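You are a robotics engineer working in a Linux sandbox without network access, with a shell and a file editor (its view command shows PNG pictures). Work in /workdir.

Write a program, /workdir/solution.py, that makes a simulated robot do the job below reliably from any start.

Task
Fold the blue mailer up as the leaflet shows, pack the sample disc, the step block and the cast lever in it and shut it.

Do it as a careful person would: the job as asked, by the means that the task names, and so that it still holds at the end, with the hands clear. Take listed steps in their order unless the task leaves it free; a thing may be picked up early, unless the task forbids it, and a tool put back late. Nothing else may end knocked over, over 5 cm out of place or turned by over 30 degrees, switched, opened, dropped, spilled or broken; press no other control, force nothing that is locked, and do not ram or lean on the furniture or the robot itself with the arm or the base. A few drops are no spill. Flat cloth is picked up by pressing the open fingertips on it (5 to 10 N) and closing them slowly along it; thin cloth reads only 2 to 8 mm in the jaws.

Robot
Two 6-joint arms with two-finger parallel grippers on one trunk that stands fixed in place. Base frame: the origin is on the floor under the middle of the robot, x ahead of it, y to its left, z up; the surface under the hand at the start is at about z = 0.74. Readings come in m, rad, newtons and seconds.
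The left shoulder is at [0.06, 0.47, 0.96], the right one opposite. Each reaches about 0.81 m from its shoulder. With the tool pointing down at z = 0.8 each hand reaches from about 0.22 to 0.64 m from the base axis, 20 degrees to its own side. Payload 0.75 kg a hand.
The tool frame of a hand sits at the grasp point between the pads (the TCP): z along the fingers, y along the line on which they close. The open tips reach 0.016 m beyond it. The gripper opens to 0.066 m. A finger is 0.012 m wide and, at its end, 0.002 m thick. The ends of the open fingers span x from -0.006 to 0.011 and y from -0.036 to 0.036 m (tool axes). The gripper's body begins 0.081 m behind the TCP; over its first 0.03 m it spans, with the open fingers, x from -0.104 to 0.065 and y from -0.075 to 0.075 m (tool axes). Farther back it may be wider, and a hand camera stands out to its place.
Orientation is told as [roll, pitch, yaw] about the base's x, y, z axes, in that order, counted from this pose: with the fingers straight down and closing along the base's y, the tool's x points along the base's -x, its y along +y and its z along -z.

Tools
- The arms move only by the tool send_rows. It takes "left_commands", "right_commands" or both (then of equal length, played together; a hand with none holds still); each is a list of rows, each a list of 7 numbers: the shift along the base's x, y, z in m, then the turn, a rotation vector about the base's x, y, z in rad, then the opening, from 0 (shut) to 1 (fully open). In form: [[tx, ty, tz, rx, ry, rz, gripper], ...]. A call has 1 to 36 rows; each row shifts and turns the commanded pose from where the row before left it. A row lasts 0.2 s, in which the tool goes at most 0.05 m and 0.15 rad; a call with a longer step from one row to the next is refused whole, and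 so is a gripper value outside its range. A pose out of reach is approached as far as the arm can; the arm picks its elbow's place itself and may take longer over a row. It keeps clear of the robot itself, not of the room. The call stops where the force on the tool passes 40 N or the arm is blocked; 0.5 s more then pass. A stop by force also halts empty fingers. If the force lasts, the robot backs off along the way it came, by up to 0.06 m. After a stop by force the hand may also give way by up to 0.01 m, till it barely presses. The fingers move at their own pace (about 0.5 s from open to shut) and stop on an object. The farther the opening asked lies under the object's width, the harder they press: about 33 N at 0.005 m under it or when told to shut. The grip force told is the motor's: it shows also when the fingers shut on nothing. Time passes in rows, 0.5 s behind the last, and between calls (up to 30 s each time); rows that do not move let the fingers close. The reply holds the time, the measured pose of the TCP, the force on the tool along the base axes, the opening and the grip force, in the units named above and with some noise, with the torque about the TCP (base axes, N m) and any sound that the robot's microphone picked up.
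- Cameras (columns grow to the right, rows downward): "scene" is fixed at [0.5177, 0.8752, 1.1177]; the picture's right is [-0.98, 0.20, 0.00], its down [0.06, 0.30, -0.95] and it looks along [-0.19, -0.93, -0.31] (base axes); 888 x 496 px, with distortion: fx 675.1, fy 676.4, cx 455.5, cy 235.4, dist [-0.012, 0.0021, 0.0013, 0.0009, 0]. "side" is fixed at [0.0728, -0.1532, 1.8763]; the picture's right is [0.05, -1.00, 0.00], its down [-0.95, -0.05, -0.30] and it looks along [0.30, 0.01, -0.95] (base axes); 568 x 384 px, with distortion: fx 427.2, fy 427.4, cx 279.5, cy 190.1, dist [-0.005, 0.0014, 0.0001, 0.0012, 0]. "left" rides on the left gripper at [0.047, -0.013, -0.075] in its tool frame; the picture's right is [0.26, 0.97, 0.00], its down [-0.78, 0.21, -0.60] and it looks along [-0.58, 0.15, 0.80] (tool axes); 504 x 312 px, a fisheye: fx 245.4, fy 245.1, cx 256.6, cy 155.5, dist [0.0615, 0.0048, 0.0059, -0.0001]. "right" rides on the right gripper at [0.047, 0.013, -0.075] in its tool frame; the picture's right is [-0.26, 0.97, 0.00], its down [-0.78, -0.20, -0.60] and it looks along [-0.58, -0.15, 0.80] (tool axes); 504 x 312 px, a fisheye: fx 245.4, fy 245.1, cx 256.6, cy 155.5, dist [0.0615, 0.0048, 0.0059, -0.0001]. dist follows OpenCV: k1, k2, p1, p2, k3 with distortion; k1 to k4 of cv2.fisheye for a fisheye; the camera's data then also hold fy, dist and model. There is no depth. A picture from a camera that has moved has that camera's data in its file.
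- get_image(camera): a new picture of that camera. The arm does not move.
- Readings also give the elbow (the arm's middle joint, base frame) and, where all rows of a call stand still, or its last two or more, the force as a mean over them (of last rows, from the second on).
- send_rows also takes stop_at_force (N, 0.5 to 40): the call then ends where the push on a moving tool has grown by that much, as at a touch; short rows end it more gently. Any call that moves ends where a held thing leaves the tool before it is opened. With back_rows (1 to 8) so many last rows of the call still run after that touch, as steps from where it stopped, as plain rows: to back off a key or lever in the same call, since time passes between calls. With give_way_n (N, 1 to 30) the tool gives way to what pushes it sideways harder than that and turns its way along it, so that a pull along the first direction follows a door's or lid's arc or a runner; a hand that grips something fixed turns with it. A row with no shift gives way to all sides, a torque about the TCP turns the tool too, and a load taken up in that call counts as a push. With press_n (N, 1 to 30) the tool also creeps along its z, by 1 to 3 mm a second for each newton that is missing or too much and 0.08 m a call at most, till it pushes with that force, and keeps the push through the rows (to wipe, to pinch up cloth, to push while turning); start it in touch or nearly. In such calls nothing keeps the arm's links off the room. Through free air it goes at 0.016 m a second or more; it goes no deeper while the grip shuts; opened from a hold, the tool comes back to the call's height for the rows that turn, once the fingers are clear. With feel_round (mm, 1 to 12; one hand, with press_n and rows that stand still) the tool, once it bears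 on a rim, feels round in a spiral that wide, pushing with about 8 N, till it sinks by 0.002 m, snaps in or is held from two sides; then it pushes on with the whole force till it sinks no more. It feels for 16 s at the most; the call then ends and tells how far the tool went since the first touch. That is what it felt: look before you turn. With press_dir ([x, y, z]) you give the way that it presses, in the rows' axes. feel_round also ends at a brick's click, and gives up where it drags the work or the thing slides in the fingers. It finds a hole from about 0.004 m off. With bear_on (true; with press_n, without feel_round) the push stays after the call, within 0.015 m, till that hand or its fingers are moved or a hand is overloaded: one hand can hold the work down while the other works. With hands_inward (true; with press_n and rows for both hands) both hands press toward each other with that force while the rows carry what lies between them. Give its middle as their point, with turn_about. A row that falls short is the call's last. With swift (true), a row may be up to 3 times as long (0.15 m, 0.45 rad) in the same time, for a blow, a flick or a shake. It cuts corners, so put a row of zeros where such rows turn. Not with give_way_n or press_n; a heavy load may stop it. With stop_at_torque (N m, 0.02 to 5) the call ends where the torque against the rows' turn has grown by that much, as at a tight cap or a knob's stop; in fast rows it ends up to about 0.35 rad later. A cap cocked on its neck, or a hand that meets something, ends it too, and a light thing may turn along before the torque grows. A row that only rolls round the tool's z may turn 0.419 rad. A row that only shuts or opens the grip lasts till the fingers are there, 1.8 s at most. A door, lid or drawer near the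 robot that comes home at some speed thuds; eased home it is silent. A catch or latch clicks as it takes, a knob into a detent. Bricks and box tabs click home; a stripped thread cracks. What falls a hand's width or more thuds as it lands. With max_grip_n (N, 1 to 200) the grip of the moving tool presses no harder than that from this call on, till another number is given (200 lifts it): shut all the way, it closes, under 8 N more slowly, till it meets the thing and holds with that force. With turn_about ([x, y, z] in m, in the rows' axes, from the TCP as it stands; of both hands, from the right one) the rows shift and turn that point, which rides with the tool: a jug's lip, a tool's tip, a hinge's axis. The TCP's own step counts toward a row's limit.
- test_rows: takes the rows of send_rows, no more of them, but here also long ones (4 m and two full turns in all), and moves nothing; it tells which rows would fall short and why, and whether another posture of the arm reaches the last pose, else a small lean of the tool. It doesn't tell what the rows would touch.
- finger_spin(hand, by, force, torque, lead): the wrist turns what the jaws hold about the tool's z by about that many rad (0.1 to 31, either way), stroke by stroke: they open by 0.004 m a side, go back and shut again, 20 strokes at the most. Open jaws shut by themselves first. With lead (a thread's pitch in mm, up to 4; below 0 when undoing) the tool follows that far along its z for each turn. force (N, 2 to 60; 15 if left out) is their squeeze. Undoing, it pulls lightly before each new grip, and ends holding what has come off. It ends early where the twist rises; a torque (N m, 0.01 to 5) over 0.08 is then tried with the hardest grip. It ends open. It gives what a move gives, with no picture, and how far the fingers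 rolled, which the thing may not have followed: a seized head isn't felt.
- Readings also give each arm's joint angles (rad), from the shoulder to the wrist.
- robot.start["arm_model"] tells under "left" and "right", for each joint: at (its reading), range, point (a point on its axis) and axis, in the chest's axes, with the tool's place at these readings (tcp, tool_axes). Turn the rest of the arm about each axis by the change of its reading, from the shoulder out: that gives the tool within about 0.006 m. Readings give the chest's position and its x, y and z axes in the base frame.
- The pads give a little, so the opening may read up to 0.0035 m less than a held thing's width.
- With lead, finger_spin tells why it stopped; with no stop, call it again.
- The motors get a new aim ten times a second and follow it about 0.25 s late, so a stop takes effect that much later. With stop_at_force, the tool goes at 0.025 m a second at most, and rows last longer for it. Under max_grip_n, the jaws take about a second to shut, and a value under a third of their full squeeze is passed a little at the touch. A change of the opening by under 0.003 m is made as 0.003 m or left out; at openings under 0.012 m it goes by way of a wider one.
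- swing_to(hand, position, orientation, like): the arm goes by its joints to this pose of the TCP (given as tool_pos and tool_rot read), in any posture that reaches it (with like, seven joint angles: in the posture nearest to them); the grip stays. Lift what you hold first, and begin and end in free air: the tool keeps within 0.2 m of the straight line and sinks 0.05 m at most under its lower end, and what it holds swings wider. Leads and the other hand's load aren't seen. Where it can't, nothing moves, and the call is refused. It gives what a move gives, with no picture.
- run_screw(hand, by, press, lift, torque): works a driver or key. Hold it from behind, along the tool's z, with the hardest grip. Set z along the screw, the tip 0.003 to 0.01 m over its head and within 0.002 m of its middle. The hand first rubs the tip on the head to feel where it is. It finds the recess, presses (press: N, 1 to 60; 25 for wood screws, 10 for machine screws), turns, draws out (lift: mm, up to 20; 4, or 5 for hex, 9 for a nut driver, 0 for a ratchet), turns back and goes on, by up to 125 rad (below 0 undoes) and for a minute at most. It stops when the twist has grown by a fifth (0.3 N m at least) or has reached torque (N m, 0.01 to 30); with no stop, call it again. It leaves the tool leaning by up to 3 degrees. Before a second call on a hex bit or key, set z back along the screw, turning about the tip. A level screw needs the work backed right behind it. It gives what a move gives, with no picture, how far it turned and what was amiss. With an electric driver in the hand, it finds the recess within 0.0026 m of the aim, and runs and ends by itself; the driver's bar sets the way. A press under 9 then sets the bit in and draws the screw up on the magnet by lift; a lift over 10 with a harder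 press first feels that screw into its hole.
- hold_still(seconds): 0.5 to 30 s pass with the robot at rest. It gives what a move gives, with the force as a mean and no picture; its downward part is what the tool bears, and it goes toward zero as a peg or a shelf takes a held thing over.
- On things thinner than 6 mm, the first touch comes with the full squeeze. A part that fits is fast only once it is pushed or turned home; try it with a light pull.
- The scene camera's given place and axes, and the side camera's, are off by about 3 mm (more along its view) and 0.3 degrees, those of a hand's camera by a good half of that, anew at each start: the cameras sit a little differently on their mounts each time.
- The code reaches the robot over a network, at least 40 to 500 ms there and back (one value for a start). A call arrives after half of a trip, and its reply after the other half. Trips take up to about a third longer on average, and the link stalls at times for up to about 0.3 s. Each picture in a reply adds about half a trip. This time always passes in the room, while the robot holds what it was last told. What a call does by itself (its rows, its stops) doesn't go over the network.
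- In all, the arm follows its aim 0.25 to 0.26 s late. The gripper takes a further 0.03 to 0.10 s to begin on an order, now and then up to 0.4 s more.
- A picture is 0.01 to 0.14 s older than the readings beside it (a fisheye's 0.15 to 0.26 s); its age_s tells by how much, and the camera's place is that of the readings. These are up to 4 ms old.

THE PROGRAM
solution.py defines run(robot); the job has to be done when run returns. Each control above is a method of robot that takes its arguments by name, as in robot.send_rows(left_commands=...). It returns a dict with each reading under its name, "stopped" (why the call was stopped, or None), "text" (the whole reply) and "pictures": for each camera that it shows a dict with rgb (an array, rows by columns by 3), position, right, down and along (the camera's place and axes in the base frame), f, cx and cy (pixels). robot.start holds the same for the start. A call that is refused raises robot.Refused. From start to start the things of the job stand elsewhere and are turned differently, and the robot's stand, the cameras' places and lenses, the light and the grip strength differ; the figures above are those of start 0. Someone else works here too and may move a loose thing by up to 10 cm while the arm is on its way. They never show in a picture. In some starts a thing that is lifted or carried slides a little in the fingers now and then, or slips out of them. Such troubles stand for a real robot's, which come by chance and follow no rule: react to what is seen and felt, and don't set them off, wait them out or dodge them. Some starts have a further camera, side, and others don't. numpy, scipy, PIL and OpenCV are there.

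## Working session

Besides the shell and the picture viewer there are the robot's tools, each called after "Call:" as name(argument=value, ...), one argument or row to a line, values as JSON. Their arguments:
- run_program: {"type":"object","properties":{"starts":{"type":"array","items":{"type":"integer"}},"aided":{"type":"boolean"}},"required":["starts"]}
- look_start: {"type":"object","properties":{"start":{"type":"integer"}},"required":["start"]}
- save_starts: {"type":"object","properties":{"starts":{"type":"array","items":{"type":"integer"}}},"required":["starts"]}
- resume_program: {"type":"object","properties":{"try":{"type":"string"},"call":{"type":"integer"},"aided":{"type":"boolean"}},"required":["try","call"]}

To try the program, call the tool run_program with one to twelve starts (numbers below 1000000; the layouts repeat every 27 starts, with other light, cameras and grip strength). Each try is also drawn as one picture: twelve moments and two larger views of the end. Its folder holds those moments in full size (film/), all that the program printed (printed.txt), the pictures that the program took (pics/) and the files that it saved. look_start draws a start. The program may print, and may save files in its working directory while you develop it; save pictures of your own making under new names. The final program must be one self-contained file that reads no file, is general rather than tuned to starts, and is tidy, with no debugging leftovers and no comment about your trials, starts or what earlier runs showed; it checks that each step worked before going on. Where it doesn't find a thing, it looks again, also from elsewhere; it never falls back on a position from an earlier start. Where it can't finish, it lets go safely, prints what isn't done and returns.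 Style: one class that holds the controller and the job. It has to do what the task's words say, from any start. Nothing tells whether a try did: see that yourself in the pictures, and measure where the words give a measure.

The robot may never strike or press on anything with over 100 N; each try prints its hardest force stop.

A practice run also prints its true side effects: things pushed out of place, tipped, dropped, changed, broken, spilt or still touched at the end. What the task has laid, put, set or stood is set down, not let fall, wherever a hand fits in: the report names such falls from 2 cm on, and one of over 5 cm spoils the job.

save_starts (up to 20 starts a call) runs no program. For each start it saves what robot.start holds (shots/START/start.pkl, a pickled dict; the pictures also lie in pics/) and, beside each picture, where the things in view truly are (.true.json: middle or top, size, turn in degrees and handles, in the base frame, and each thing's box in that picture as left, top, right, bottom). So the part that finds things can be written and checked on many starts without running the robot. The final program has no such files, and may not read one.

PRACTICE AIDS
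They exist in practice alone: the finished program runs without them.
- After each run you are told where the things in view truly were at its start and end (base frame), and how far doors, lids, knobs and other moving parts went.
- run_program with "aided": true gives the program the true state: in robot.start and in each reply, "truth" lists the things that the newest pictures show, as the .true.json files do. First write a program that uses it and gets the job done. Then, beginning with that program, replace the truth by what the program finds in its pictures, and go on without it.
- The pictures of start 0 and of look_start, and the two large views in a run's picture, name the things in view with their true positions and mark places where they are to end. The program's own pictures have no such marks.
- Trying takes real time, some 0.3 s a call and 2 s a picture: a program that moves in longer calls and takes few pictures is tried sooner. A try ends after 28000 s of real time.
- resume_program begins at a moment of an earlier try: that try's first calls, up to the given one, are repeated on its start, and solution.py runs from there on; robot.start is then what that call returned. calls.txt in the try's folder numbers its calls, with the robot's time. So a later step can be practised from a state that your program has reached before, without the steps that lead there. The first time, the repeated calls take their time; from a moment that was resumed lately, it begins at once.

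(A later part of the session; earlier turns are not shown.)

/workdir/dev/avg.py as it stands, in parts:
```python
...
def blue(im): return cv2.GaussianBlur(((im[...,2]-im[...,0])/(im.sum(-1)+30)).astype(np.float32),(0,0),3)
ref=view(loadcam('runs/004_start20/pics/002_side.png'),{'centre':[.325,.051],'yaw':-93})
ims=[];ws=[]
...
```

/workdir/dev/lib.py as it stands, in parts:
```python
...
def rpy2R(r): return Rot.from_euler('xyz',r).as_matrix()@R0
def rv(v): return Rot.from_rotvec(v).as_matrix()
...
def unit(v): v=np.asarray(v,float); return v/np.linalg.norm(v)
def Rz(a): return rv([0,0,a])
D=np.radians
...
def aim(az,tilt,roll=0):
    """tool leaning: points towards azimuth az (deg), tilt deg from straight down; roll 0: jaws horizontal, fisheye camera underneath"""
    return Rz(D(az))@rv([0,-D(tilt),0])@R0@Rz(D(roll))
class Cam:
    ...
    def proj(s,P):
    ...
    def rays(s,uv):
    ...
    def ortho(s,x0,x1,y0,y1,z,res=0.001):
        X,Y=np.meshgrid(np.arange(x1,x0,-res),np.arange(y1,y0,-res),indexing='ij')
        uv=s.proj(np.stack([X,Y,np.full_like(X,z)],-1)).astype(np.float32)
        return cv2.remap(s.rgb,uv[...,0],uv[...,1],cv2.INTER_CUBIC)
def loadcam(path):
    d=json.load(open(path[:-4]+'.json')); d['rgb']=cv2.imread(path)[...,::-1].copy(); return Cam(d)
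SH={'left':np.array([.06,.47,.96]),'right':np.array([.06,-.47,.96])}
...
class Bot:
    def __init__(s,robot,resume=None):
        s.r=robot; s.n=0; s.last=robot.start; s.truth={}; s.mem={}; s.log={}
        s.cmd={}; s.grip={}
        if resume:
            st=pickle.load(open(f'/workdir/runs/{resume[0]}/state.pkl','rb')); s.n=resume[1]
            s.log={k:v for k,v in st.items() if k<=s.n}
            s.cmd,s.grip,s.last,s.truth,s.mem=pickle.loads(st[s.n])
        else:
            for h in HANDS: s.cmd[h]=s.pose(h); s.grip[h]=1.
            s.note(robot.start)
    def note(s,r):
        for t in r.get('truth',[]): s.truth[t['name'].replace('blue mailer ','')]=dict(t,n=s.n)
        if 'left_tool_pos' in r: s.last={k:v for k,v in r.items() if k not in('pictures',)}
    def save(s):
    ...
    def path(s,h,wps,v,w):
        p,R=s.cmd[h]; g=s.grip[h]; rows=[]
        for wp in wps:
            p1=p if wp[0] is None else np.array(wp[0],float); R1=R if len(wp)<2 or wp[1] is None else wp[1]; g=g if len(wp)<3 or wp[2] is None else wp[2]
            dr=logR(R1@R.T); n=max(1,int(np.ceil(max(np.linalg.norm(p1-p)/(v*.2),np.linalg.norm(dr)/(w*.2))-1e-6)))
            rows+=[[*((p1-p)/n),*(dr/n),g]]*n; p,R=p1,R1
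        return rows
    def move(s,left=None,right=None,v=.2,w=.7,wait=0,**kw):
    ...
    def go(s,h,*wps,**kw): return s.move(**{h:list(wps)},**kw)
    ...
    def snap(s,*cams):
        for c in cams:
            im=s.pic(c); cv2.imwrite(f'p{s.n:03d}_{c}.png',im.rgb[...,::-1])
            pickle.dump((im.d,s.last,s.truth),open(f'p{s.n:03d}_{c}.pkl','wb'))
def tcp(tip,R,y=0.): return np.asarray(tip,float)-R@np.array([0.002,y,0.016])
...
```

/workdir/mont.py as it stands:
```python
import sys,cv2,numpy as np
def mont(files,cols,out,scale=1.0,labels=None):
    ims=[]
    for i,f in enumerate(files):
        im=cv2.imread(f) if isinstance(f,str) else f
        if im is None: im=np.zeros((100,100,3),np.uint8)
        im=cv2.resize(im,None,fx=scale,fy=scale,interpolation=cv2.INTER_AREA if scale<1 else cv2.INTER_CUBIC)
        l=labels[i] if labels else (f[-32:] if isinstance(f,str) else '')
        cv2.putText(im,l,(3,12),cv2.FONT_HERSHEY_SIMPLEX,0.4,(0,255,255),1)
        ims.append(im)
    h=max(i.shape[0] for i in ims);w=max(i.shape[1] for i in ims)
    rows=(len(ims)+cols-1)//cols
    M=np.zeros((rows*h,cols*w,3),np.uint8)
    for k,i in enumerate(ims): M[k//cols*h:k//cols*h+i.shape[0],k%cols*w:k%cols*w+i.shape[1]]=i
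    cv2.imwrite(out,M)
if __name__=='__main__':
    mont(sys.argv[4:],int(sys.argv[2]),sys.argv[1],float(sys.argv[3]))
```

```bash
cd /workdir; cat > dev/g.py <<'EOF'
import sys; sys.path.insert(0,'dev')
from lib import *
from mont import mont
R='runs/004_start20/'
st=pickle.load(open(R+'state.pkl','rb'))
ims=[]
for f,n,ax in (('030_scene.png',25,0),('033_scene.png',28,1),('036_scene.png',31,1)):
    last=pickle.loads(st[n])[2]; p=np.array(last['left_tool_pos']); Rt=rpy2R(last['left_tool_rot'])
    c=loadcam(R+'pics/'+f); res=.0004
    Z,U=np.meshgrid(np.arange(-.26,.03,res),np.arange(-.12,.12,res),indexing='ij')
    P=p+Z[...,None]*Rt[:,2]+U[...,None]*Rt[:,ax]
    uv=c.proj(P).astype(np.float32); im=cv2.remap(c.rgb,uv[...,0],uv[...,1],cv2.INTER_CUBIC)[...,::-1]
    im=(255*(im/255.)**.6).astype(np.uint8)
    for z in range(-240,21,20):
        cv2.putText(im,str(z),(0,int((z/1000+.26)/res)+4),0,.4,(0,0,255))
        for u in range(-100,101,20): cv2.circle(im,(int((u/1000+.12)/res),int((z/1000+.26)/res)),1,(0,0,255),-1)
    for u in range(-100,101,20): cv2.putText(im,str(u),(int((u/1000+.12)/res)-10,715),0,.4,(0,0,255))
    ims.append(im)
mont(ims,3,'v/a.png')
ims=[]
for i in (3,6,2,9):
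    c=loadcam(f'shots/{i}/pics/000_scene.png' if i!=9 else 'shots/9/pics/000_side.png'); im=(255*(c.rgb[...,::-1]/255.)**.6).astype(np.uint8)
    for x,z,col in ((.18,.83,(0,0,255)),(.18,.78,(0,255,0))):
        for q in c.proj([[x,y,z] for y in np.arange(-.6,.61,.05)]): cv2.circle(im,tuple(int(v) for v in q),2,col,-1)
    ims.append(im)
mont(ims,2,'v/b.png')
EOF
python3 dev/g.py; pip list 2>/dev/null | head -30; which gcc g++ cc
```

```text
which: no gcc in (/usr/local/sbin:/usr/local/bin:/usr/sbin:/usr/bin:/sbin:/bin)
which: no g++ in (/usr/local/sbin:/usr/local/bin:/usr/sbin:/usr/bin:/sbin:/bin)
which: no cc in (/usr/local/sbin:/usr/local/bin:/usr/sbin:/usr/bin:/sbin:/bin)
```

View /workdir/v/a.png

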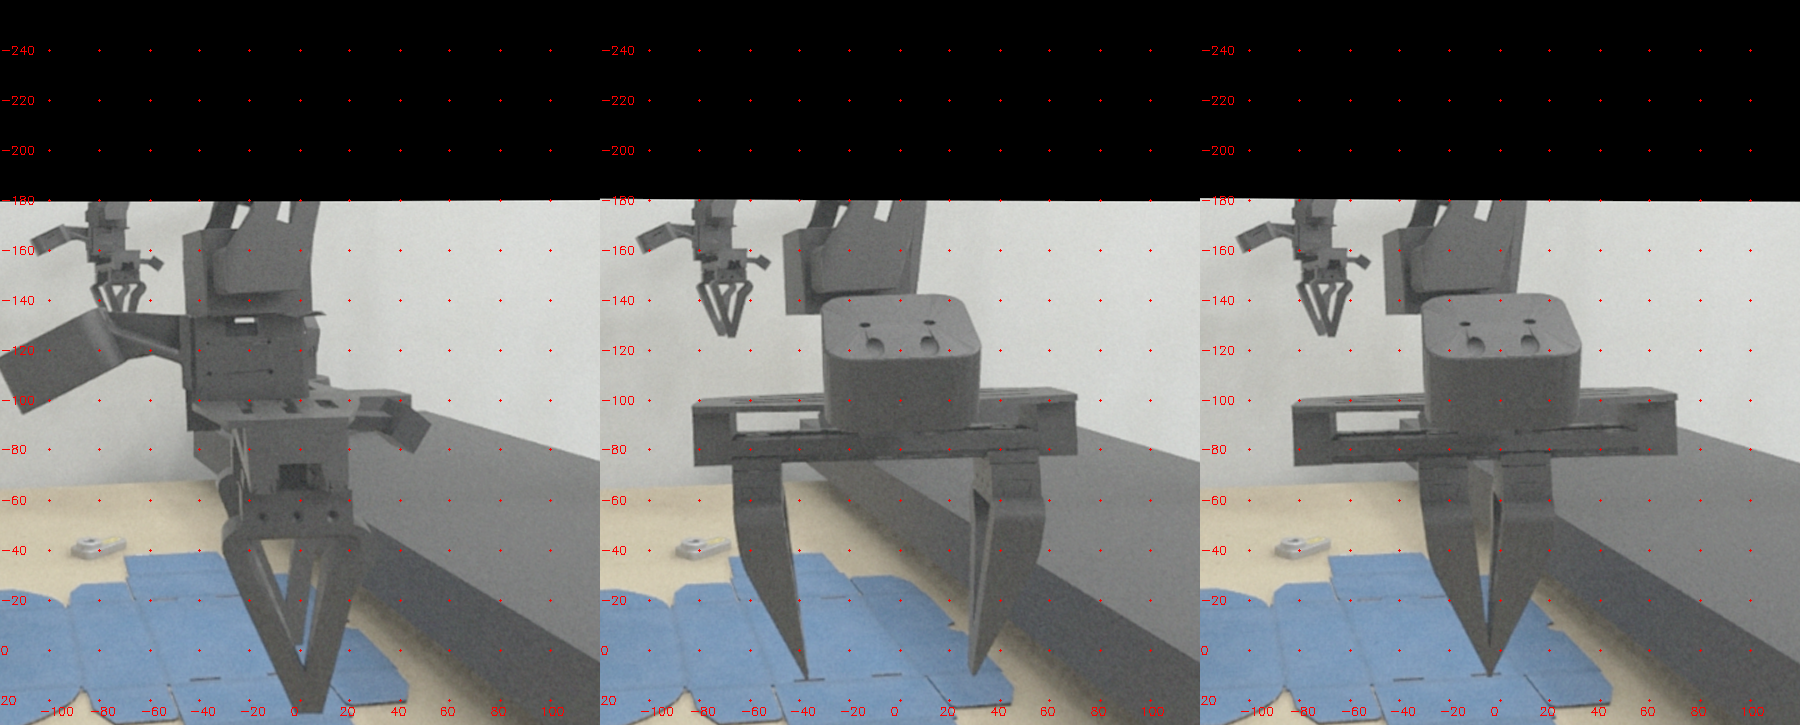

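View /workdir/v/b.png

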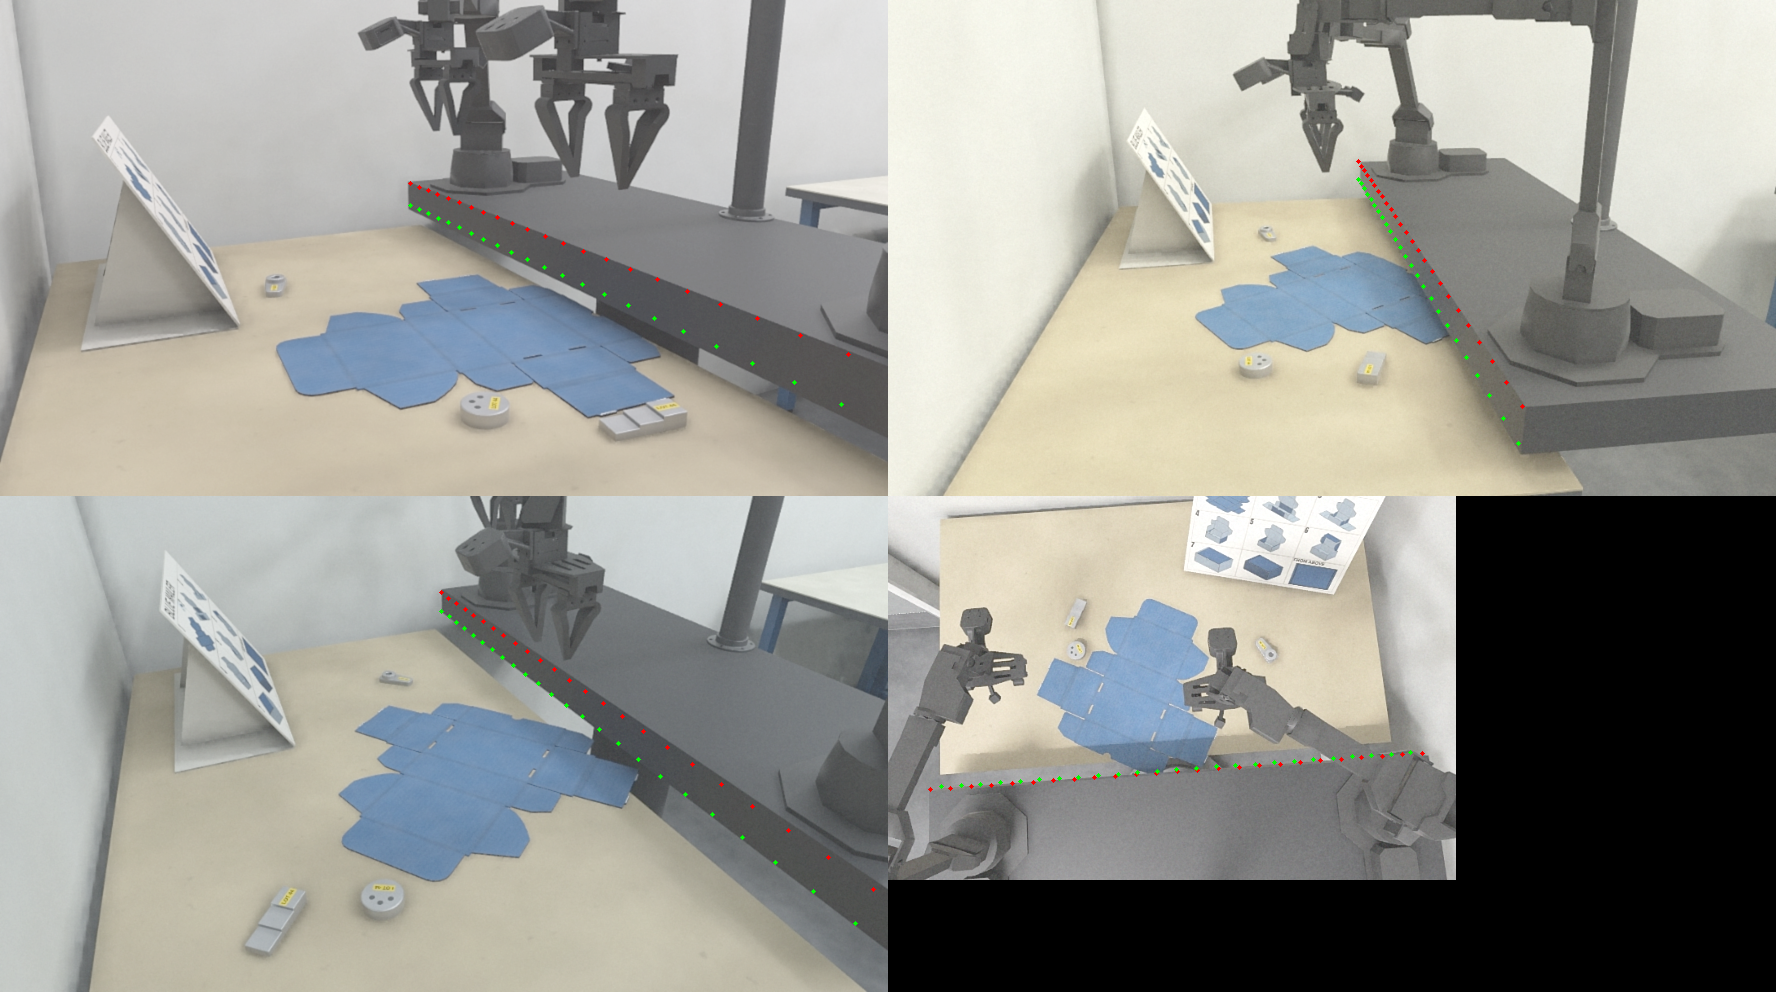

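```bash
cd /workdir; cat > dev/g.py <<'EOF'
import sys; sys.path.insert(0,'dev')
from lib import *
from mont import mont
ims=[]
for i in range(27):
    c=loadcam(f'shots/{i}/pics/000_side.png'); im=c.ortho(.1,.95,-.7,.7,.74,.004)[...,::-1].copy()
    for x in np.arange(.2,.91,.1):
        for y in np.arange(-.6,.61,.1): cv2.circle(im,(int((.7-y)/.004),int((.95-x)/.004)),1,(0,0,255) if abs(y)>.01 and abs(x-.5)>.01 else (0,255,0),-1)
    ims.append(im)
    for f in ('side','scene','left','right'):
        for t in json.load(open(f'shots/{i}/pics/000_{f}.true.json'))['things']:
            if t['name']=='leaflet': print(i,t['centre'],t['yaw'],t['size'])
mont(ims,5,'v/a.png',labels=[str(i) for i in range(27)])
EOF
python3 dev/g.py | uniq
```

```text
(no output)
```

View /workdir/v/a.png

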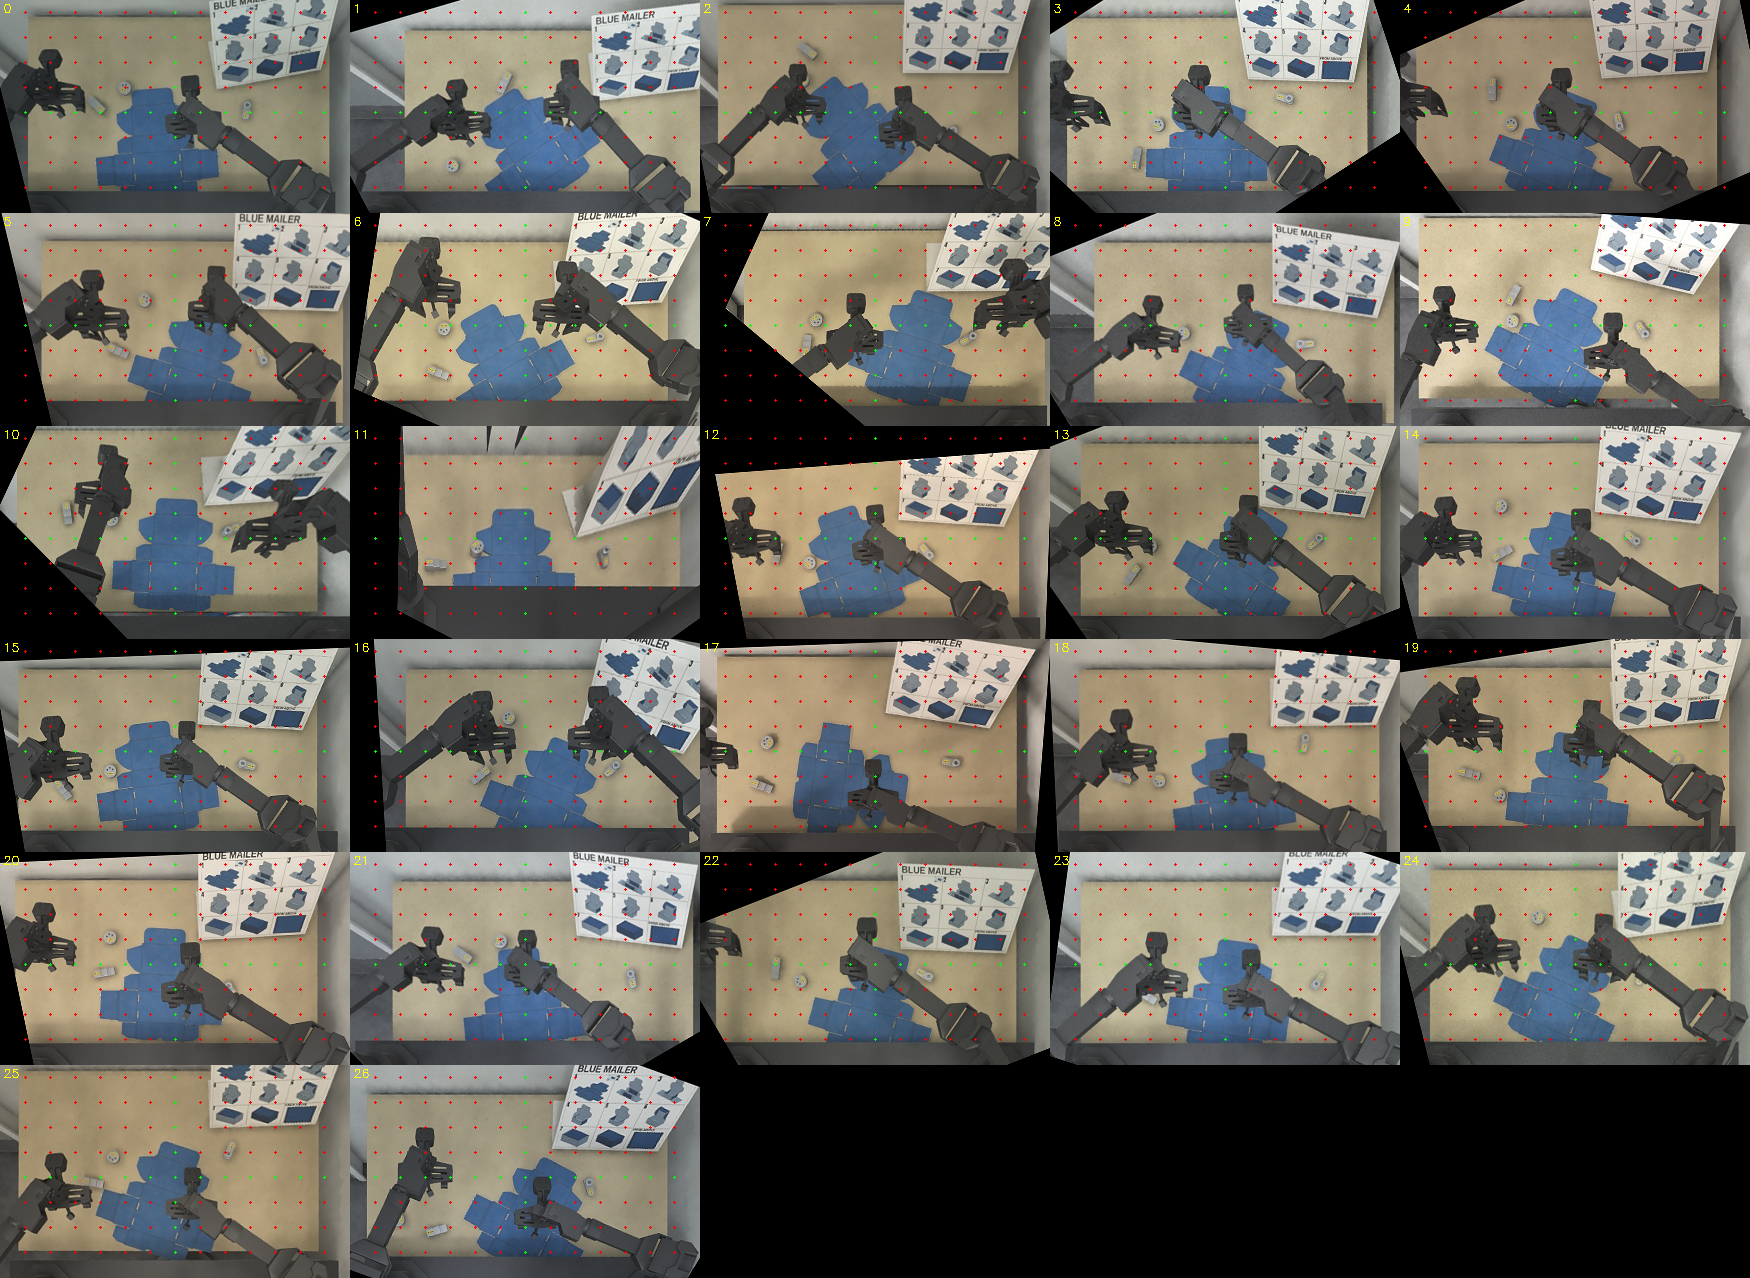

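```bash
cd /workdir; cat > dev/model.py <<'EOF'

# ---------------------------------------------------------------- mailer model
def _panels():
    P={'base':(None,None,None,[(-61.5,-98.3),(61.5,-98.3),(61.5,98.3),(-61.5,98.3)]),
       'front':('base',(-61.5,0),(0,1),[(-61.5,-95),(-61.5,95),(-130.7,95),(-130.7,-95)]),
       'back':('base',(61.5,0),(0,-1),[(61.5,-95),(130.7,-95),(130.7,95),(61.5,95)]),
       'lid':('back',(130.7,0),(0,-1),[(130.7,-87.2),(250.4,-87.2),(250.4,87.2),(130.7,87.2)]),
       'tuck':('lid',(250.4,0),(0,-1),[(250.4,-82.5),(291,-82.5),(302,-79.5),(310,-71.5),(313,-60.5),(313,60.5),(310,71.5),(302,79.5),(291,82.5),(250.4,82.5)])}
    ear=[(65,95),(128.5,95),(126,128.5),(112.5,152.5),(68,152.5),(65,149)]
    for s,k in((1,'L'),(-1,'R')):
        def add(n,par,y,pts): P[n+k]=(par,(0,s*y),(s,0),[(a,s*b) for a,b in pts])
        add('outer','base',98.3,[(-63,98.3),(63,98.3),(63,167.2),(-63,167.2)])
        add('top','outer'+k,167.2,[(-58.5,167.2),(58.5,167.2),(58.5,174.1),(-58.5,174.1)])
        add('inner','top'+k,174.1,[(-58.5,174.1),(58.5,174.1),(55.7,242),(-55.7,242)])
        add('bear','back',95,ear); add('fear','front',95,[(-a,b) for a,b in ear])
        add('wing','lid',87.2,[(134.5,87.2),(243.5,87.2),(222.5,147),(184.5,147),(165,132),(152,119),(143,108),(137,97)])
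    out={}
    for n,(par,o,ax,pts) in P.items():
        pts=np.array(pts)/1000
        if np.sum(pts[:,0]*np.roll(pts[:,1],-1)-pts[:,1]*np.roll(pts[:,0],-1))<0: pts=pts[::-1]
        out[n]=(par,None if o is None else np.array([*o,0])/1000,None if ax is None else np.array([*ax,0.]),pts)
    return out
PANELS=_panels(); NAMES=list(PANELS); HALF=.0014; TABLE=.74
TRUE={'front':'front wall','back':'back wall','lid':'lid','tuck':'tuck flap'}
for k,w in(('L','left'),('R','right')):
    TRUE.update({'outer'+k:w+' outer wall','top'+k:w+' wall top','inner'+k:w+' inner wall','bear'+k:w+' back ear','fear'+k:w+' front ear','wing'+k:w+' lid wing'})
def frames(st):
    F={'base':(Rz(D(st['yaw'])),np.array([st['x'],st['y'],TABLE+HALF]))}
    for n in NAMES[1:]:
        par,o,ax,_=PANELS[n]; R,t=F[par]; Q=rv(ax*D(st.get(n,0.))); F[n]=(R@Q,t+R@(o-Q@o))
    return F
def _samples(step=.005):
    out=[]
    for i,n in enumerate(NAMES):
        pts=PANELS[n][3]
        for a,b in zip(pts,np.roll(pts,-1,0)):
            L=np.linalg.norm(b-a); m=max(1,int(L/step)); t=(b-a)/L
            out+=[(i,*(a+(b-a)*(j+.5)/m),*t) for j in range(m)]
    out=np.array(out); return out[:,0].astype(int),np.c_[out[:,1:3],np.zeros(len(out))],np.c_[out[:,3:5],np.zeros(len(out))]
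SI,SP,ST=_samples()
def cast(F,o,rays,grow=0.):
    """depth and panel of the first hit of each ray"""
    best=np.full(len(rays),np.inf); who=np.full(len(rays),-1)
    for i,n in enumerate(NAMES):
        R,t=F[n]; a=R.T@(o-t); d=rays@R; pts=PANELS[n][3]
        s=(np.sign(a[2])*HALF-a[2])/np.where(np.abs(d[:,2])<1e-9,1e-9,d[:,2]); q=a[:2]+s[:,None]*d[:,:2]
        e=np.roll(pts,-1,0)-pts; nn=np.c_[e[:,1],-e[:,0]]/np.linalg.norm(e,axis=1)[:,None]
        ok=(s>0)&(s<best)&((q@nn.T-(pts*nn).sum(1)).max(1)<grow)
        best[ok]=s[ok]; who[ok]=i
    return best,who
def outline(F,cam):
    """visible edge samples: index, local point, image normal, silhouette flag"""
    Rs=np.array([F[n][0] for n in NAMES]); ts=np.array([F[n][1] for n in NAMES])
    side=np.sign(np.einsum('nj,nj->n',Rs[:,:,2],cam.p-ts))
    loc=SP+np.outer(side[SI],[0,0,HALF]); P=np.einsum('nij,nj->ni',Rs[SI],loc)+ts[SI]
    T=np.einsum('nij,nj->ni',Rs[SI],ST); uv=cam.proj(P); tu=cam.proj(P+T*.001)-uv
    ln=np.linalg.norm(tu,axis=1)+1e-9; nu=np.c_[-tu[:,1],tu[:,0]]/ln[:,None]*side[SI][:,None]
    h,w=cam.rgb.shape[:2]; dist=np.linalg.norm(P-cam.p,axis=1)
    ok=(uv[:,0]>3)&(uv[:,0]<w-4)&(uv[:,1]>3)&(uv[:,1]<h-4)&((P-cam.p)@cam.R[:,2]>.01)
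    i=np.nonzero(ok)[0]
    if not len(i): return i,loc[i],uv[i],nu[i],np.zeros(0,bool)
    d0,_=cast(F,cam.p,(P[i]-cam.p)/dist[i,None]); 
    d1,w1=cast(F,cam.p,cam.rays(uv[i]+3*nu[i]),.0015); d2,w2=cast(F,cam.p,cam.rays(uv[i]-2*nu[i]))
    vis=(d0>dist[i]-.004)&(w2>=0); i=i[vis]
    return i,loc[i],uv[i],nu[i],(w1<0)[vis]
def prep(cam):
    if not hasattr(cam,'blue'):
        im=cv2.GaussianBlur(cam.rgb.astype(np.float32),(0,0),.7); s=im.sum(-1)
        b=(im[...,2]-im[...,0])/(s+20); lv=np.percentile(b[b>.13],60) if (b>.13).sum()>50 else .25
        cam.blue=b/lv; cam.lum=s/3
        cam.dark=((cam.lum<.4*np.percentile(cam.lum,90))&(np.abs(cam.blue)<.4)).astype(np.float32)
def along(img,uv,nu,s):
    q=(uv[:,None]+s[None,:,None]*nu[:,None]).astype(np.float32)
    return cv2.remap(img,q[...,0],q[...,1],cv2.INTER_LINEAR,borderMode=cv2.BORDER_REPLICATE)
def match(cam,uv,nu,reach):
    s=np.arange(-reach-5,reach+5.1,1.); b=along(cam.blue,uv,nu,s); dk=along(cam.dark,uv,nu,s)
    k=np.arange(4,len(s)-6)
    hit=(b[:,k]>=.5)&(b[:,k+1]<.5)&(b[:,k-2]>.6)&(b[:,k+3]<.35)&(dk[:,k+4]+dk[:,k+6]<1.2)
    off=s[k]+(b[:,k]-.5)/np.maximum(b[:,k]-b[:,k+1],1e-6)
    j=np.where(hit,np.abs(off),1e9).argmin(1); r=np.arange(len(uv))
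    return hit[r,j],off[r,j]
import copy
def moved(cam,c,about):
    m=copy.copy(cam); Q=rv(c[3:]); m.R=Q@cam.R; m.p=about+Q@(cam.p-about)+c[:3]; return m
def fit(st,views,free,reaches=(24,14,8,5,3,3)):
    """views: [cam, pivot, correction(6), sigma(6) or None]; free: {name: sigma}"""
    st=dict(st); st0=dict(st); keys=list(free); cor=[np.array(v[2],float) for v in views]
    for v in views: prep(v[0])
    mov=[j for j,v in enumerate(views) if v[3] is not None]
    sig=np.concatenate([[free[k] for k in keys]]+[views[j][3] for j in mov]); x=np.zeros(len(sig))
    def unpack(x):
        d=x*sig; s=dict(st0); s.update({k:st0.get(k,0.)+d[i] for i,k in enumerate(keys)}); c=list(cor)
        for i,j in enumerate(mov): c[j]=cor[j]+d[len(keys)+6*i:len(keys)+6*i+6]
        return s,c
    for reach in reaches:
        s,c=unpack(x); F=frames(s); obs=[]; tot=0
        for v,cj in zip(views,c):
            cam=moved(v[0],cj,v[1]); i,loc,uv,nu,sil=outline(F,cam); i,loc,uv,nu=i[sil],loc[sil],uv[sil],nu[sil]
            if not len(i): obs.append(None); continue
            ok,off=match(cam,uv,nu,reach); tot+=(along(cam.dark,uv,nu,np.array([-2.,4.])).max(1)<.5).sum()
            obs.append((SI[i[ok]],loc[ok],nu[ok],(uv*nu).sum(1)[ok]+off[ok]))
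        def res(x):
            s,c=unpack(x); F=frames(s); Rs=np.array([F[n][0] for n in NAMES]); ts=np.array([F[n][1] for n in NAMES]); out=[np.zeros(0)]
            for v,cj,o in zip(views,c,obs):
                if o is not None: out.append((moved(v[0],cj,v[1]).proj(np.einsum('nij,nj->ni',Rs[o[0]],o[1])+ts[o[0]])*o[2]).sum(1)-o[3])
            return np.concatenate(out)
        r=res(x); J=np.stack([(res(x+e*1e-3)-r)/1e-3 for e in np.eye(len(x))],1); dx=np.zeros(len(x)); sc=max(reach/4,.8)
        for _ in range(6):
            w=1/(1+((r+J@dx)/sc)**2)/(3*sc)**2; H=J.T@(J*w[:,None])+np.eye(len(x)); dx=-np.linalg.solve(H,J.T@(w*r)+x)
        x=x+dx
    r=res(x); s,c=unpack(x)
    return s,c,dict(n=len(r),good=int((np.abs(r)<1.5).sum()),tot=int(tot),rms=float(np.sqrt(np.mean(np.minimum(r*r,4)))) if len(r) else 9,sd=np.sqrt(np.diag(np.linalg.inv(H)))*sig)
def overlay(st,cam,scale=2):
    prep(cam); i,loc,uv,nu,sil=outline(frames(st),cam); im=cv2.resize(cam.rgb[...,::-1],None,fx=scale,fy=scale,interpolation=cv2.INTER_CUBIC)
    for q,s in zip(uv,sil): cv2.circle(im,tuple(int(round((v+.5)*scale-.5)) for v in q),1,(0,0,255) if s else (0,255,255),-1)
    return im
def truestate(T,old=None):
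    m=T['blue mailer']; st=dict(old or {}); st.update(x=m['centre'][0],y=m['centre'][1],yaw=m['yaw']+90.)
    for k,n in TRUE.items():
        if n in T: st[k]=T[n]['now']
    A=[];B=[];F=frames(st)
    cen={'front':(-96,0),'back':(96,0),'outerL':(0,133),'outerR':(0,-133),'innerL':(0,208),'innerR':(0,-208),'topL':(0,170.7),'topR':(0,-170.7),'lid':(190.6,0)}
    for k,c in cen.items():
        if TRUE[k] in T and T[TRUE[k]]['n']==m['n'] and all(T.get(TRUE[p],{}).get('n')==m['n'] for p in chain(k)): A.append((F[k][0]@[c[0]/1000,c[1]/1000,0]+F[k][1])[:2]); B.append(T[TRUE[k]]['centre'][:2])
    if len(A)>2:
        A=np.array(A)-m['centre'][:2]; B=np.array(B)-m['centre'][:2]
        st['yaw']+=float(np.clip(np.degrees(np.sum(A[:,0]*B[:,1]-A[:,1]*B[:,0])/np.sum(A*A)),-.5,.5))
    return st
def chain(k): return [] if k=='base' else [k]+chain(PANELS[k][0])
# ---------------------------------------------------------------- arm
def ik(h,p,R):
    """reach, shoulder, forearm roll, wrist pitch, wrist roll (deg), elbow, wrist"""
    W=p-.2*R[:,2]-0*R[:,0]; d=W-SH[h]; L=np.linalg.norm(d); u=unit([d[0],d[1],0])
    c=np.clip((L*L+.3059**2-.09)/(2*L*.3059),-1,1); el=np.arcsin(d[2]/L)+np.arccos(c)
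    E=SH[h]+.3059*(u*np.cos(el)+[0,0,np.sin(el)]); f=unit(W-E); n=np.cross([0,0,1],u); z=R[:,2]
    m=unit(np.cross(f,z)); pitch=np.degrees(np.arccos(f@z))
    r1=np.degrees(np.arctan2(np.cross(n,m)@f,n@m)); r2=np.degrees(np.arctan2(np.cross(m,R[:,1])@z,m@R[:,1]))
    return L,90-np.degrees(el),r1,pitch,r2,E,W
def gripper(w,h='left'):
    def box(x0,x1,y0,y1,z0,z1): return np.array([(x,y,z) for x in(x0,x1) for y in(y0,y1) for z in(z0,z1)],float)
    G={}; a=w*500
    for s in(1,-1):
        G['finger%+d'%s]=np.array([(x,s*(a+y),z) for z,xs,ys in((16,(-1,10),(0,1.5)),(-30,(-20,22),(2,21)),(-50,(-26,27),(3,26)),(-76,(-20,20),(5,25))) for x in xs for y in ys],float)
    c=-13 if h=='left' else 13
    G.update(rail=box(-30,20,-76,76,-101,-77),motor=box(-40,14,-30,30,-135,-100),wrist=box(-25,25,-35,35,-225,-135),d405=box(-106,-40,-24,24,-132,-90),fish=box(20,60,c-11,c+11,-100,-76))
    return {k:v/1000 for k,v in G.items()}
EOF
cat > mk.sh <<'EOF'
#!/bin/bash
cat /workdir/dev/lib.py /workdir/dev/model.py - > /workdir/solution.py
EOF
cat > dev/all.py <<'EOF'
exec(open('/workdir/dev/lib.py').read()); exec(open('/workdir/dev/model.py').read())
import sys,glob; sys.path.insert(0,'/workdir')
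from mont import mont
def loadp(f):
    d,last,truth=pickle.load(open(f,'rb')); return Cam(d),last,truth
EOF
./mk.sh <<'EOF'
def run(robot):
    b=Bot(robot); rng=np.random.default_rng(1)
    b.move(left=[([.35,.35,1.0],aim(0,0),1)],right=[([.35,-.35,1.0],aim(0,0),1)]); b.snap('scene','side')
    P,yaw=b.box()
    for h,s in(('left',1),('right',-1)):
        for (x,y,z,az,t,ro) in [(0,250,50,-90,55,-90),(0,250,50,-90,20,-90),(0,230,70,-90,0,-90),(0,200,90,-90,45,0),(0,150,70,-90,45,0),(60,150,70,-90,55,0),(-50,150,70,-70,45,0),(-50,100,70,-60,20,0),(0,50,100,-50,10,0),(100,150,100,-60,30,0),(170,170,70,-60,45,0),(100,200,120,-90,10,0),(0,250,50,-90,55,-90),(0,150,70,-90,45,0)]:
            R=aim(s*az,t,s*ro); p=tcp(P(x,s*y,z+10),R); 
            b.go(h,(p,R),wait=2); b.snap(h)
        b.go(h,([.35,s*.35,1.0],aim(0,0),1))
EOF
```

```text
(no output)
```

Call:
run_program(
  starts=[20,10],
  aided=true,
)

```text
start 20: the program ran to its end; ended at 82 s after 61 calls; force stops 0; side effects: none; picture: runs/010_start20/film.png
truly, at the start (base frame, m): blue mailer middle [0.325, 0.051, 0.741], turned -93.0 degrees; sample disc middle [0.596, 0.25, 0.748], turned -76.0 degrees; blue mailer inside top [0.329, 0.051, 0.743], turned -93.0 degrees; step block middle [0.46, 0.274, 0.748], turned 102.0 degrees; cast lever middle [0.391, -0.224, 0.748], turned -147.0 degrees; blue mailer left inner wall middle [0.335, 0.259, 0.741], turned to 0.0 degrees (shut 90.0, open 0.0); blue mailer left wall top middle [0.333, 0.221, 0.741], turned to 0.0 degrees (shut 90.0, open 0.0); blue mailer left back ear middle [0.425, 0.168, 0.741], turned to 0.0 degrees (shut 90.0, open 0.0); blue mailer left outer wall middle [0.331, 0.184, 0.741], turned to 0.0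 degrees (shut 90.0, open 0.0); blue mailer left lid wing middle [0.521, 0.154, 0.741], turned to 0.0 degrees (shut 90.0, open 0.0); blue mailer right outer wall middle [0.318, -0.082, 0.741], turned to 0.0 degrees (shut 90.0, open 0.0); blue mailer right front ear middle [0.224, -0.067, 0.741], turned to -0.0 degrees (shut 90.0, open 0.0); blue mailer right wall top middle [0.316, -0.12, 0.741], turned to 0.0 degrees (shut 90.0, open 0.0); blue mailer right inner wall middle [0.314, -0.157, 0.741], turned to 0.0 degrees (shut 90.0, open 0.0); blue mailer left front ear middle [0.236, 0.178, 0.741], turned to -0.0 degrees (shut 90.0, open 0.0); blue mailer right back ear middle [0.413, -0.076, 0.741], turned to 0.0 degrees (shut 90.0, open 0.0)
truly, at the end (base frame, m): blue mailer middle [0.325, 0.051, 0.741], turned -93.0 degrees; sample disc middle [0.596, 0.25, 0.748], turned -76.0 degrees; blue mailer inside top [0.329, 0.051, 0.743], turned -93.0 degrees; step block middle [0.46, 0.274, 0.748], turned 102.0 degrees; cast lever middle [0.391, -0.224, 0.748], turned -147.0 degrees; blue mailer left inner wall middle [0.335, 0.259, 0.741], turned to 0.0 degrees (shut 90.0, open 0.0); blue mailer left wall top middle [0.333, 0.221, 0.741], turned to 0.0 degrees (shut 90.0, open 0.0); blue mailer left outer wall middle [0.331, 0.184, 0.741], turned to 0.0 degrees (shut 90.0, open 0.0); blue mailer left back ear middle [0.425, 0.168, 0.741], turned to 0.0 degrees (shut 90.0, open 0.0); blue mailer left front ear middle [0.236, 0.178, 0.741], turned to -0.0 degrees (shut 90.0, open 0.0); blue mailer right inner wall middle [0.314, -0.157, 0.741], turned to 0.0 degrees (shut 90.0, open 0.0); blue mailer left lid wing middle [0.521, 0.154, 0.741], turned to 0.0 degrees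 (shut 90.0, open 0.0); blue mailer right wall top middle [0.316, -0.12, 0.741], turned to 0.0 degrees (shut 90.0, open 0.0); leaflet middle [0.698, -0.302, 0.873], turned -87.0 degrees; blue mailer right outer wall middle [0.318, -0.082, 0.741], turned to 0.0 degrees (shut 90.0, open 0.0); blue mailer back wall middle [0.421, 0.046, 0.741], turned to -0.0 degrees (shut 90.0, open 0.0)
truly, parts that move: blue mailer left inner wall turns from 90 (shut) to 0 (open) degrees: 0 at the start, 0 to 0 on the way, 0 at the end; blue mailer left wall top turns from 90 (shut) to 0 (open) degrees: 0 at the start, 0 to 0 on the way, 0 at the end; blue mailer left back ear turns from 90 (shut) to 0 (open) degrees: 0 at the start, 0 to 0 on the way, 0 at the end; blue mailer left outer wall turns from 90 (shut) to 0 (open) degrees: 0 at the start, 0 to 0 on the way, 0 at the end; blue mailer left lid wing turns from 90 (shut) to 0 (open) degrees: 0 at the start, 0 to 0 on the way, 0 at the end; blue mailer right outer wall turns from 90 (shut) to 0 (open) degrees: 0 at the start, 0 to 0 on the way, 0 at the end; blue mailer right front ear turns from 90 (shut) to 0 (open) degrees: -0 at the start, -0 to -0 on the way, -0 at the end; blue mailer right wall top turns from 90 (shut) to 0 (open) degrees: 0 at the start, 0 to 0 on the way, 0 at the end
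   # 47 ["right hand out of reach, approached as far as the arm can: row 2 (row 2: the arm can't take that pose from this posture; short by 0.011 m and 0.087 rad)"]

start 10: the program ran to its end; ended at 93 s after 61 calls; force stops 0; side effects: none; picture: runs/010_start10/film.png
truly, at the start (base frame, m): blue mailer middle [0.344, 0.008, 0.741], turned -93.0 degrees; sample disc middle [0.569, 0.255, 0.748], turned -180.0 degrees; blue mailer inside top [0.348, 0.007, 0.743], turned -93.0 degrees; step block middle [0.594, 0.43, 0.748], turned 9.0 degrees; cast lever middle [0.533, -0.218, 0.748], turned -68.0 degrees; blue mailer right outer wall middle [0.338, -0.125, 0.741], turned to 0.0 degrees (shut 90.0, open 0.0); blue mailer right wall top middle [0.336, -0.163, 0.741], turned to 0.0 degrees (shut 90.0, open 0.0); blue mailer left inner wall middle [0.354, 0.215, 0.741], turned to 0.0 degrees (shut 90.0, open 0.0); blue mailer right back ear middle [0.433, -0.119, 0.741], turned to 0.0 degrees (shut 90.0, open 0.0); blue mailer right front ear middle [0.244, -0.11, 0.741], turned to -0.0 degrees (shut 90.0, open 0.0); blue mailer back wall middle [0.44, 0.003, 0.741], turned to -0.0 degrees (shut 90.0, open 0.0); blue mailer right inner wall middle [0.334, -0.2, 0.741], turned to 0.0 degrees (shut 90.0, open 0.0); blue mailer front wall middle [0.249, 0.012, 0.741], turned to 0.0 degrees (shut 90.0, open 0.0); blue mailer left wall top middle [0.352, 0.178, 0.741], turned to 0.0 degrees (shut 90.0, open 0.0); blue mailer left back ear middle [0.445, 0.125, 0.741], turned to 0.0 degrees (shut 90.0, open 0.0); blue mailer right lid wing middle [0.53, -0.114, 0.741], turned to 0.0 degrees (shut 90.0, open 0.0)
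truly, at the end (base frame, m): blue mailer middle [0.344, 0.008, 0.741], turned -93.0 degrees; sample disc middle [0.569, 0.255, 0.748], turned -180.0 degrees; blue mailer inside top [0.348, 0.007, 0.743], turned -93.0 degrees; step block middle [0.594, 0.43, 0.748], turned 9.0 degrees; cast lever middle [0.533, -0.218, 0.748], turned -68.0 degrees; blue mailer left inner wall middle [0.354, 0.215, 0.741], turned to 0.0 degrees (shut 90.0, open 0.0); blue mailer left wall top middle [0.352, 0.178, 0.741], turned to 0.0 degrees (shut 90.0, open 0.0); blue mailer right inner wall middle [0.334, -0.2, 0.741], turned to 0.0 degrees (shut 90.0, open 0.0); blue mailer left outer wall middle [0.351, 0.14, 0.741], turned to 0.0 degrees (shut 90.0, open 0.0); blue mailer right wall top middle [0.336, -0.163, 0.741], turned to 0.0 degrees (shut 90.0, open 0.0); blue mailer left front ear middle [0.256, 0.134, 0.741], turned to -0.0 degrees (shut 90.0, open 0.0); blue mailer left back ear middle [0.445, 0.125, 0.741], turned to 0.0 degrees (shut 90.0, open 0.0); blue mailer right outer wall middle [0.338, -0.125, 0.741], turned to 0.0 degrees (shut 90.0, open 0.0); blue mailer right back ear middle [0.433, -0.119, 0.741], turned to 0.0 degrees (shut 90.0, open 0.0); blue mailer right front ear middle [0.244, -0.11, 0.741], turned to -0.0 degrees (shut 90.0, open 0.0); blue mailer left lid wing middle [0.54, 0.111, 0.741], turned to 0.0 degrees (shut 90.0, open 0.0)
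truly, parts that move: blue mailer right outer wall turns from 90 (shut) to 0 (open) degrees: 0 at the start, 0 to 0 on the way, 0 at the end; blue mailer right wall top turns from 90 (shut) to 0 (open) degrees: 0 at the start, 0 to 0 on the way, 0 at the end; blue mailer left inner wall turns from 90 (shut) to 0 (open) degrees: 0 at the start, 0 to 0 on the way, 0 at the end; blue mailer right back ear turns from 90 (shut) to 0 (open) degrees: 0 at the start, 0 to 0 on the way, 0 at the end; blue mailer right front ear turns from 90 (shut) to 0 (open) degrees: -0 at the start, -0 to -0 on the way, -0 at the end; blue mailer back wall turns from 90 (shut) to 0 (open) degrees: -0 at the start, -0 to -0 on the way, -0 at the end; blue mailer right inner wall turns from 90 (shut) to 0 (open) degrees: 0 at the start, 0 to 0 on the way, 0 at the end; blue mailer front wall turns from 90 (shut) to 0 (open) degrees: 0 at the start, 0 to 0 on the way, 0 at the end
   # 47 ["right hand out of reach, approached as far as the arm can: row 2 (row 2: the arm can't take that pose from this posture; short by 0.004 m and 0.035 rad)"]
```

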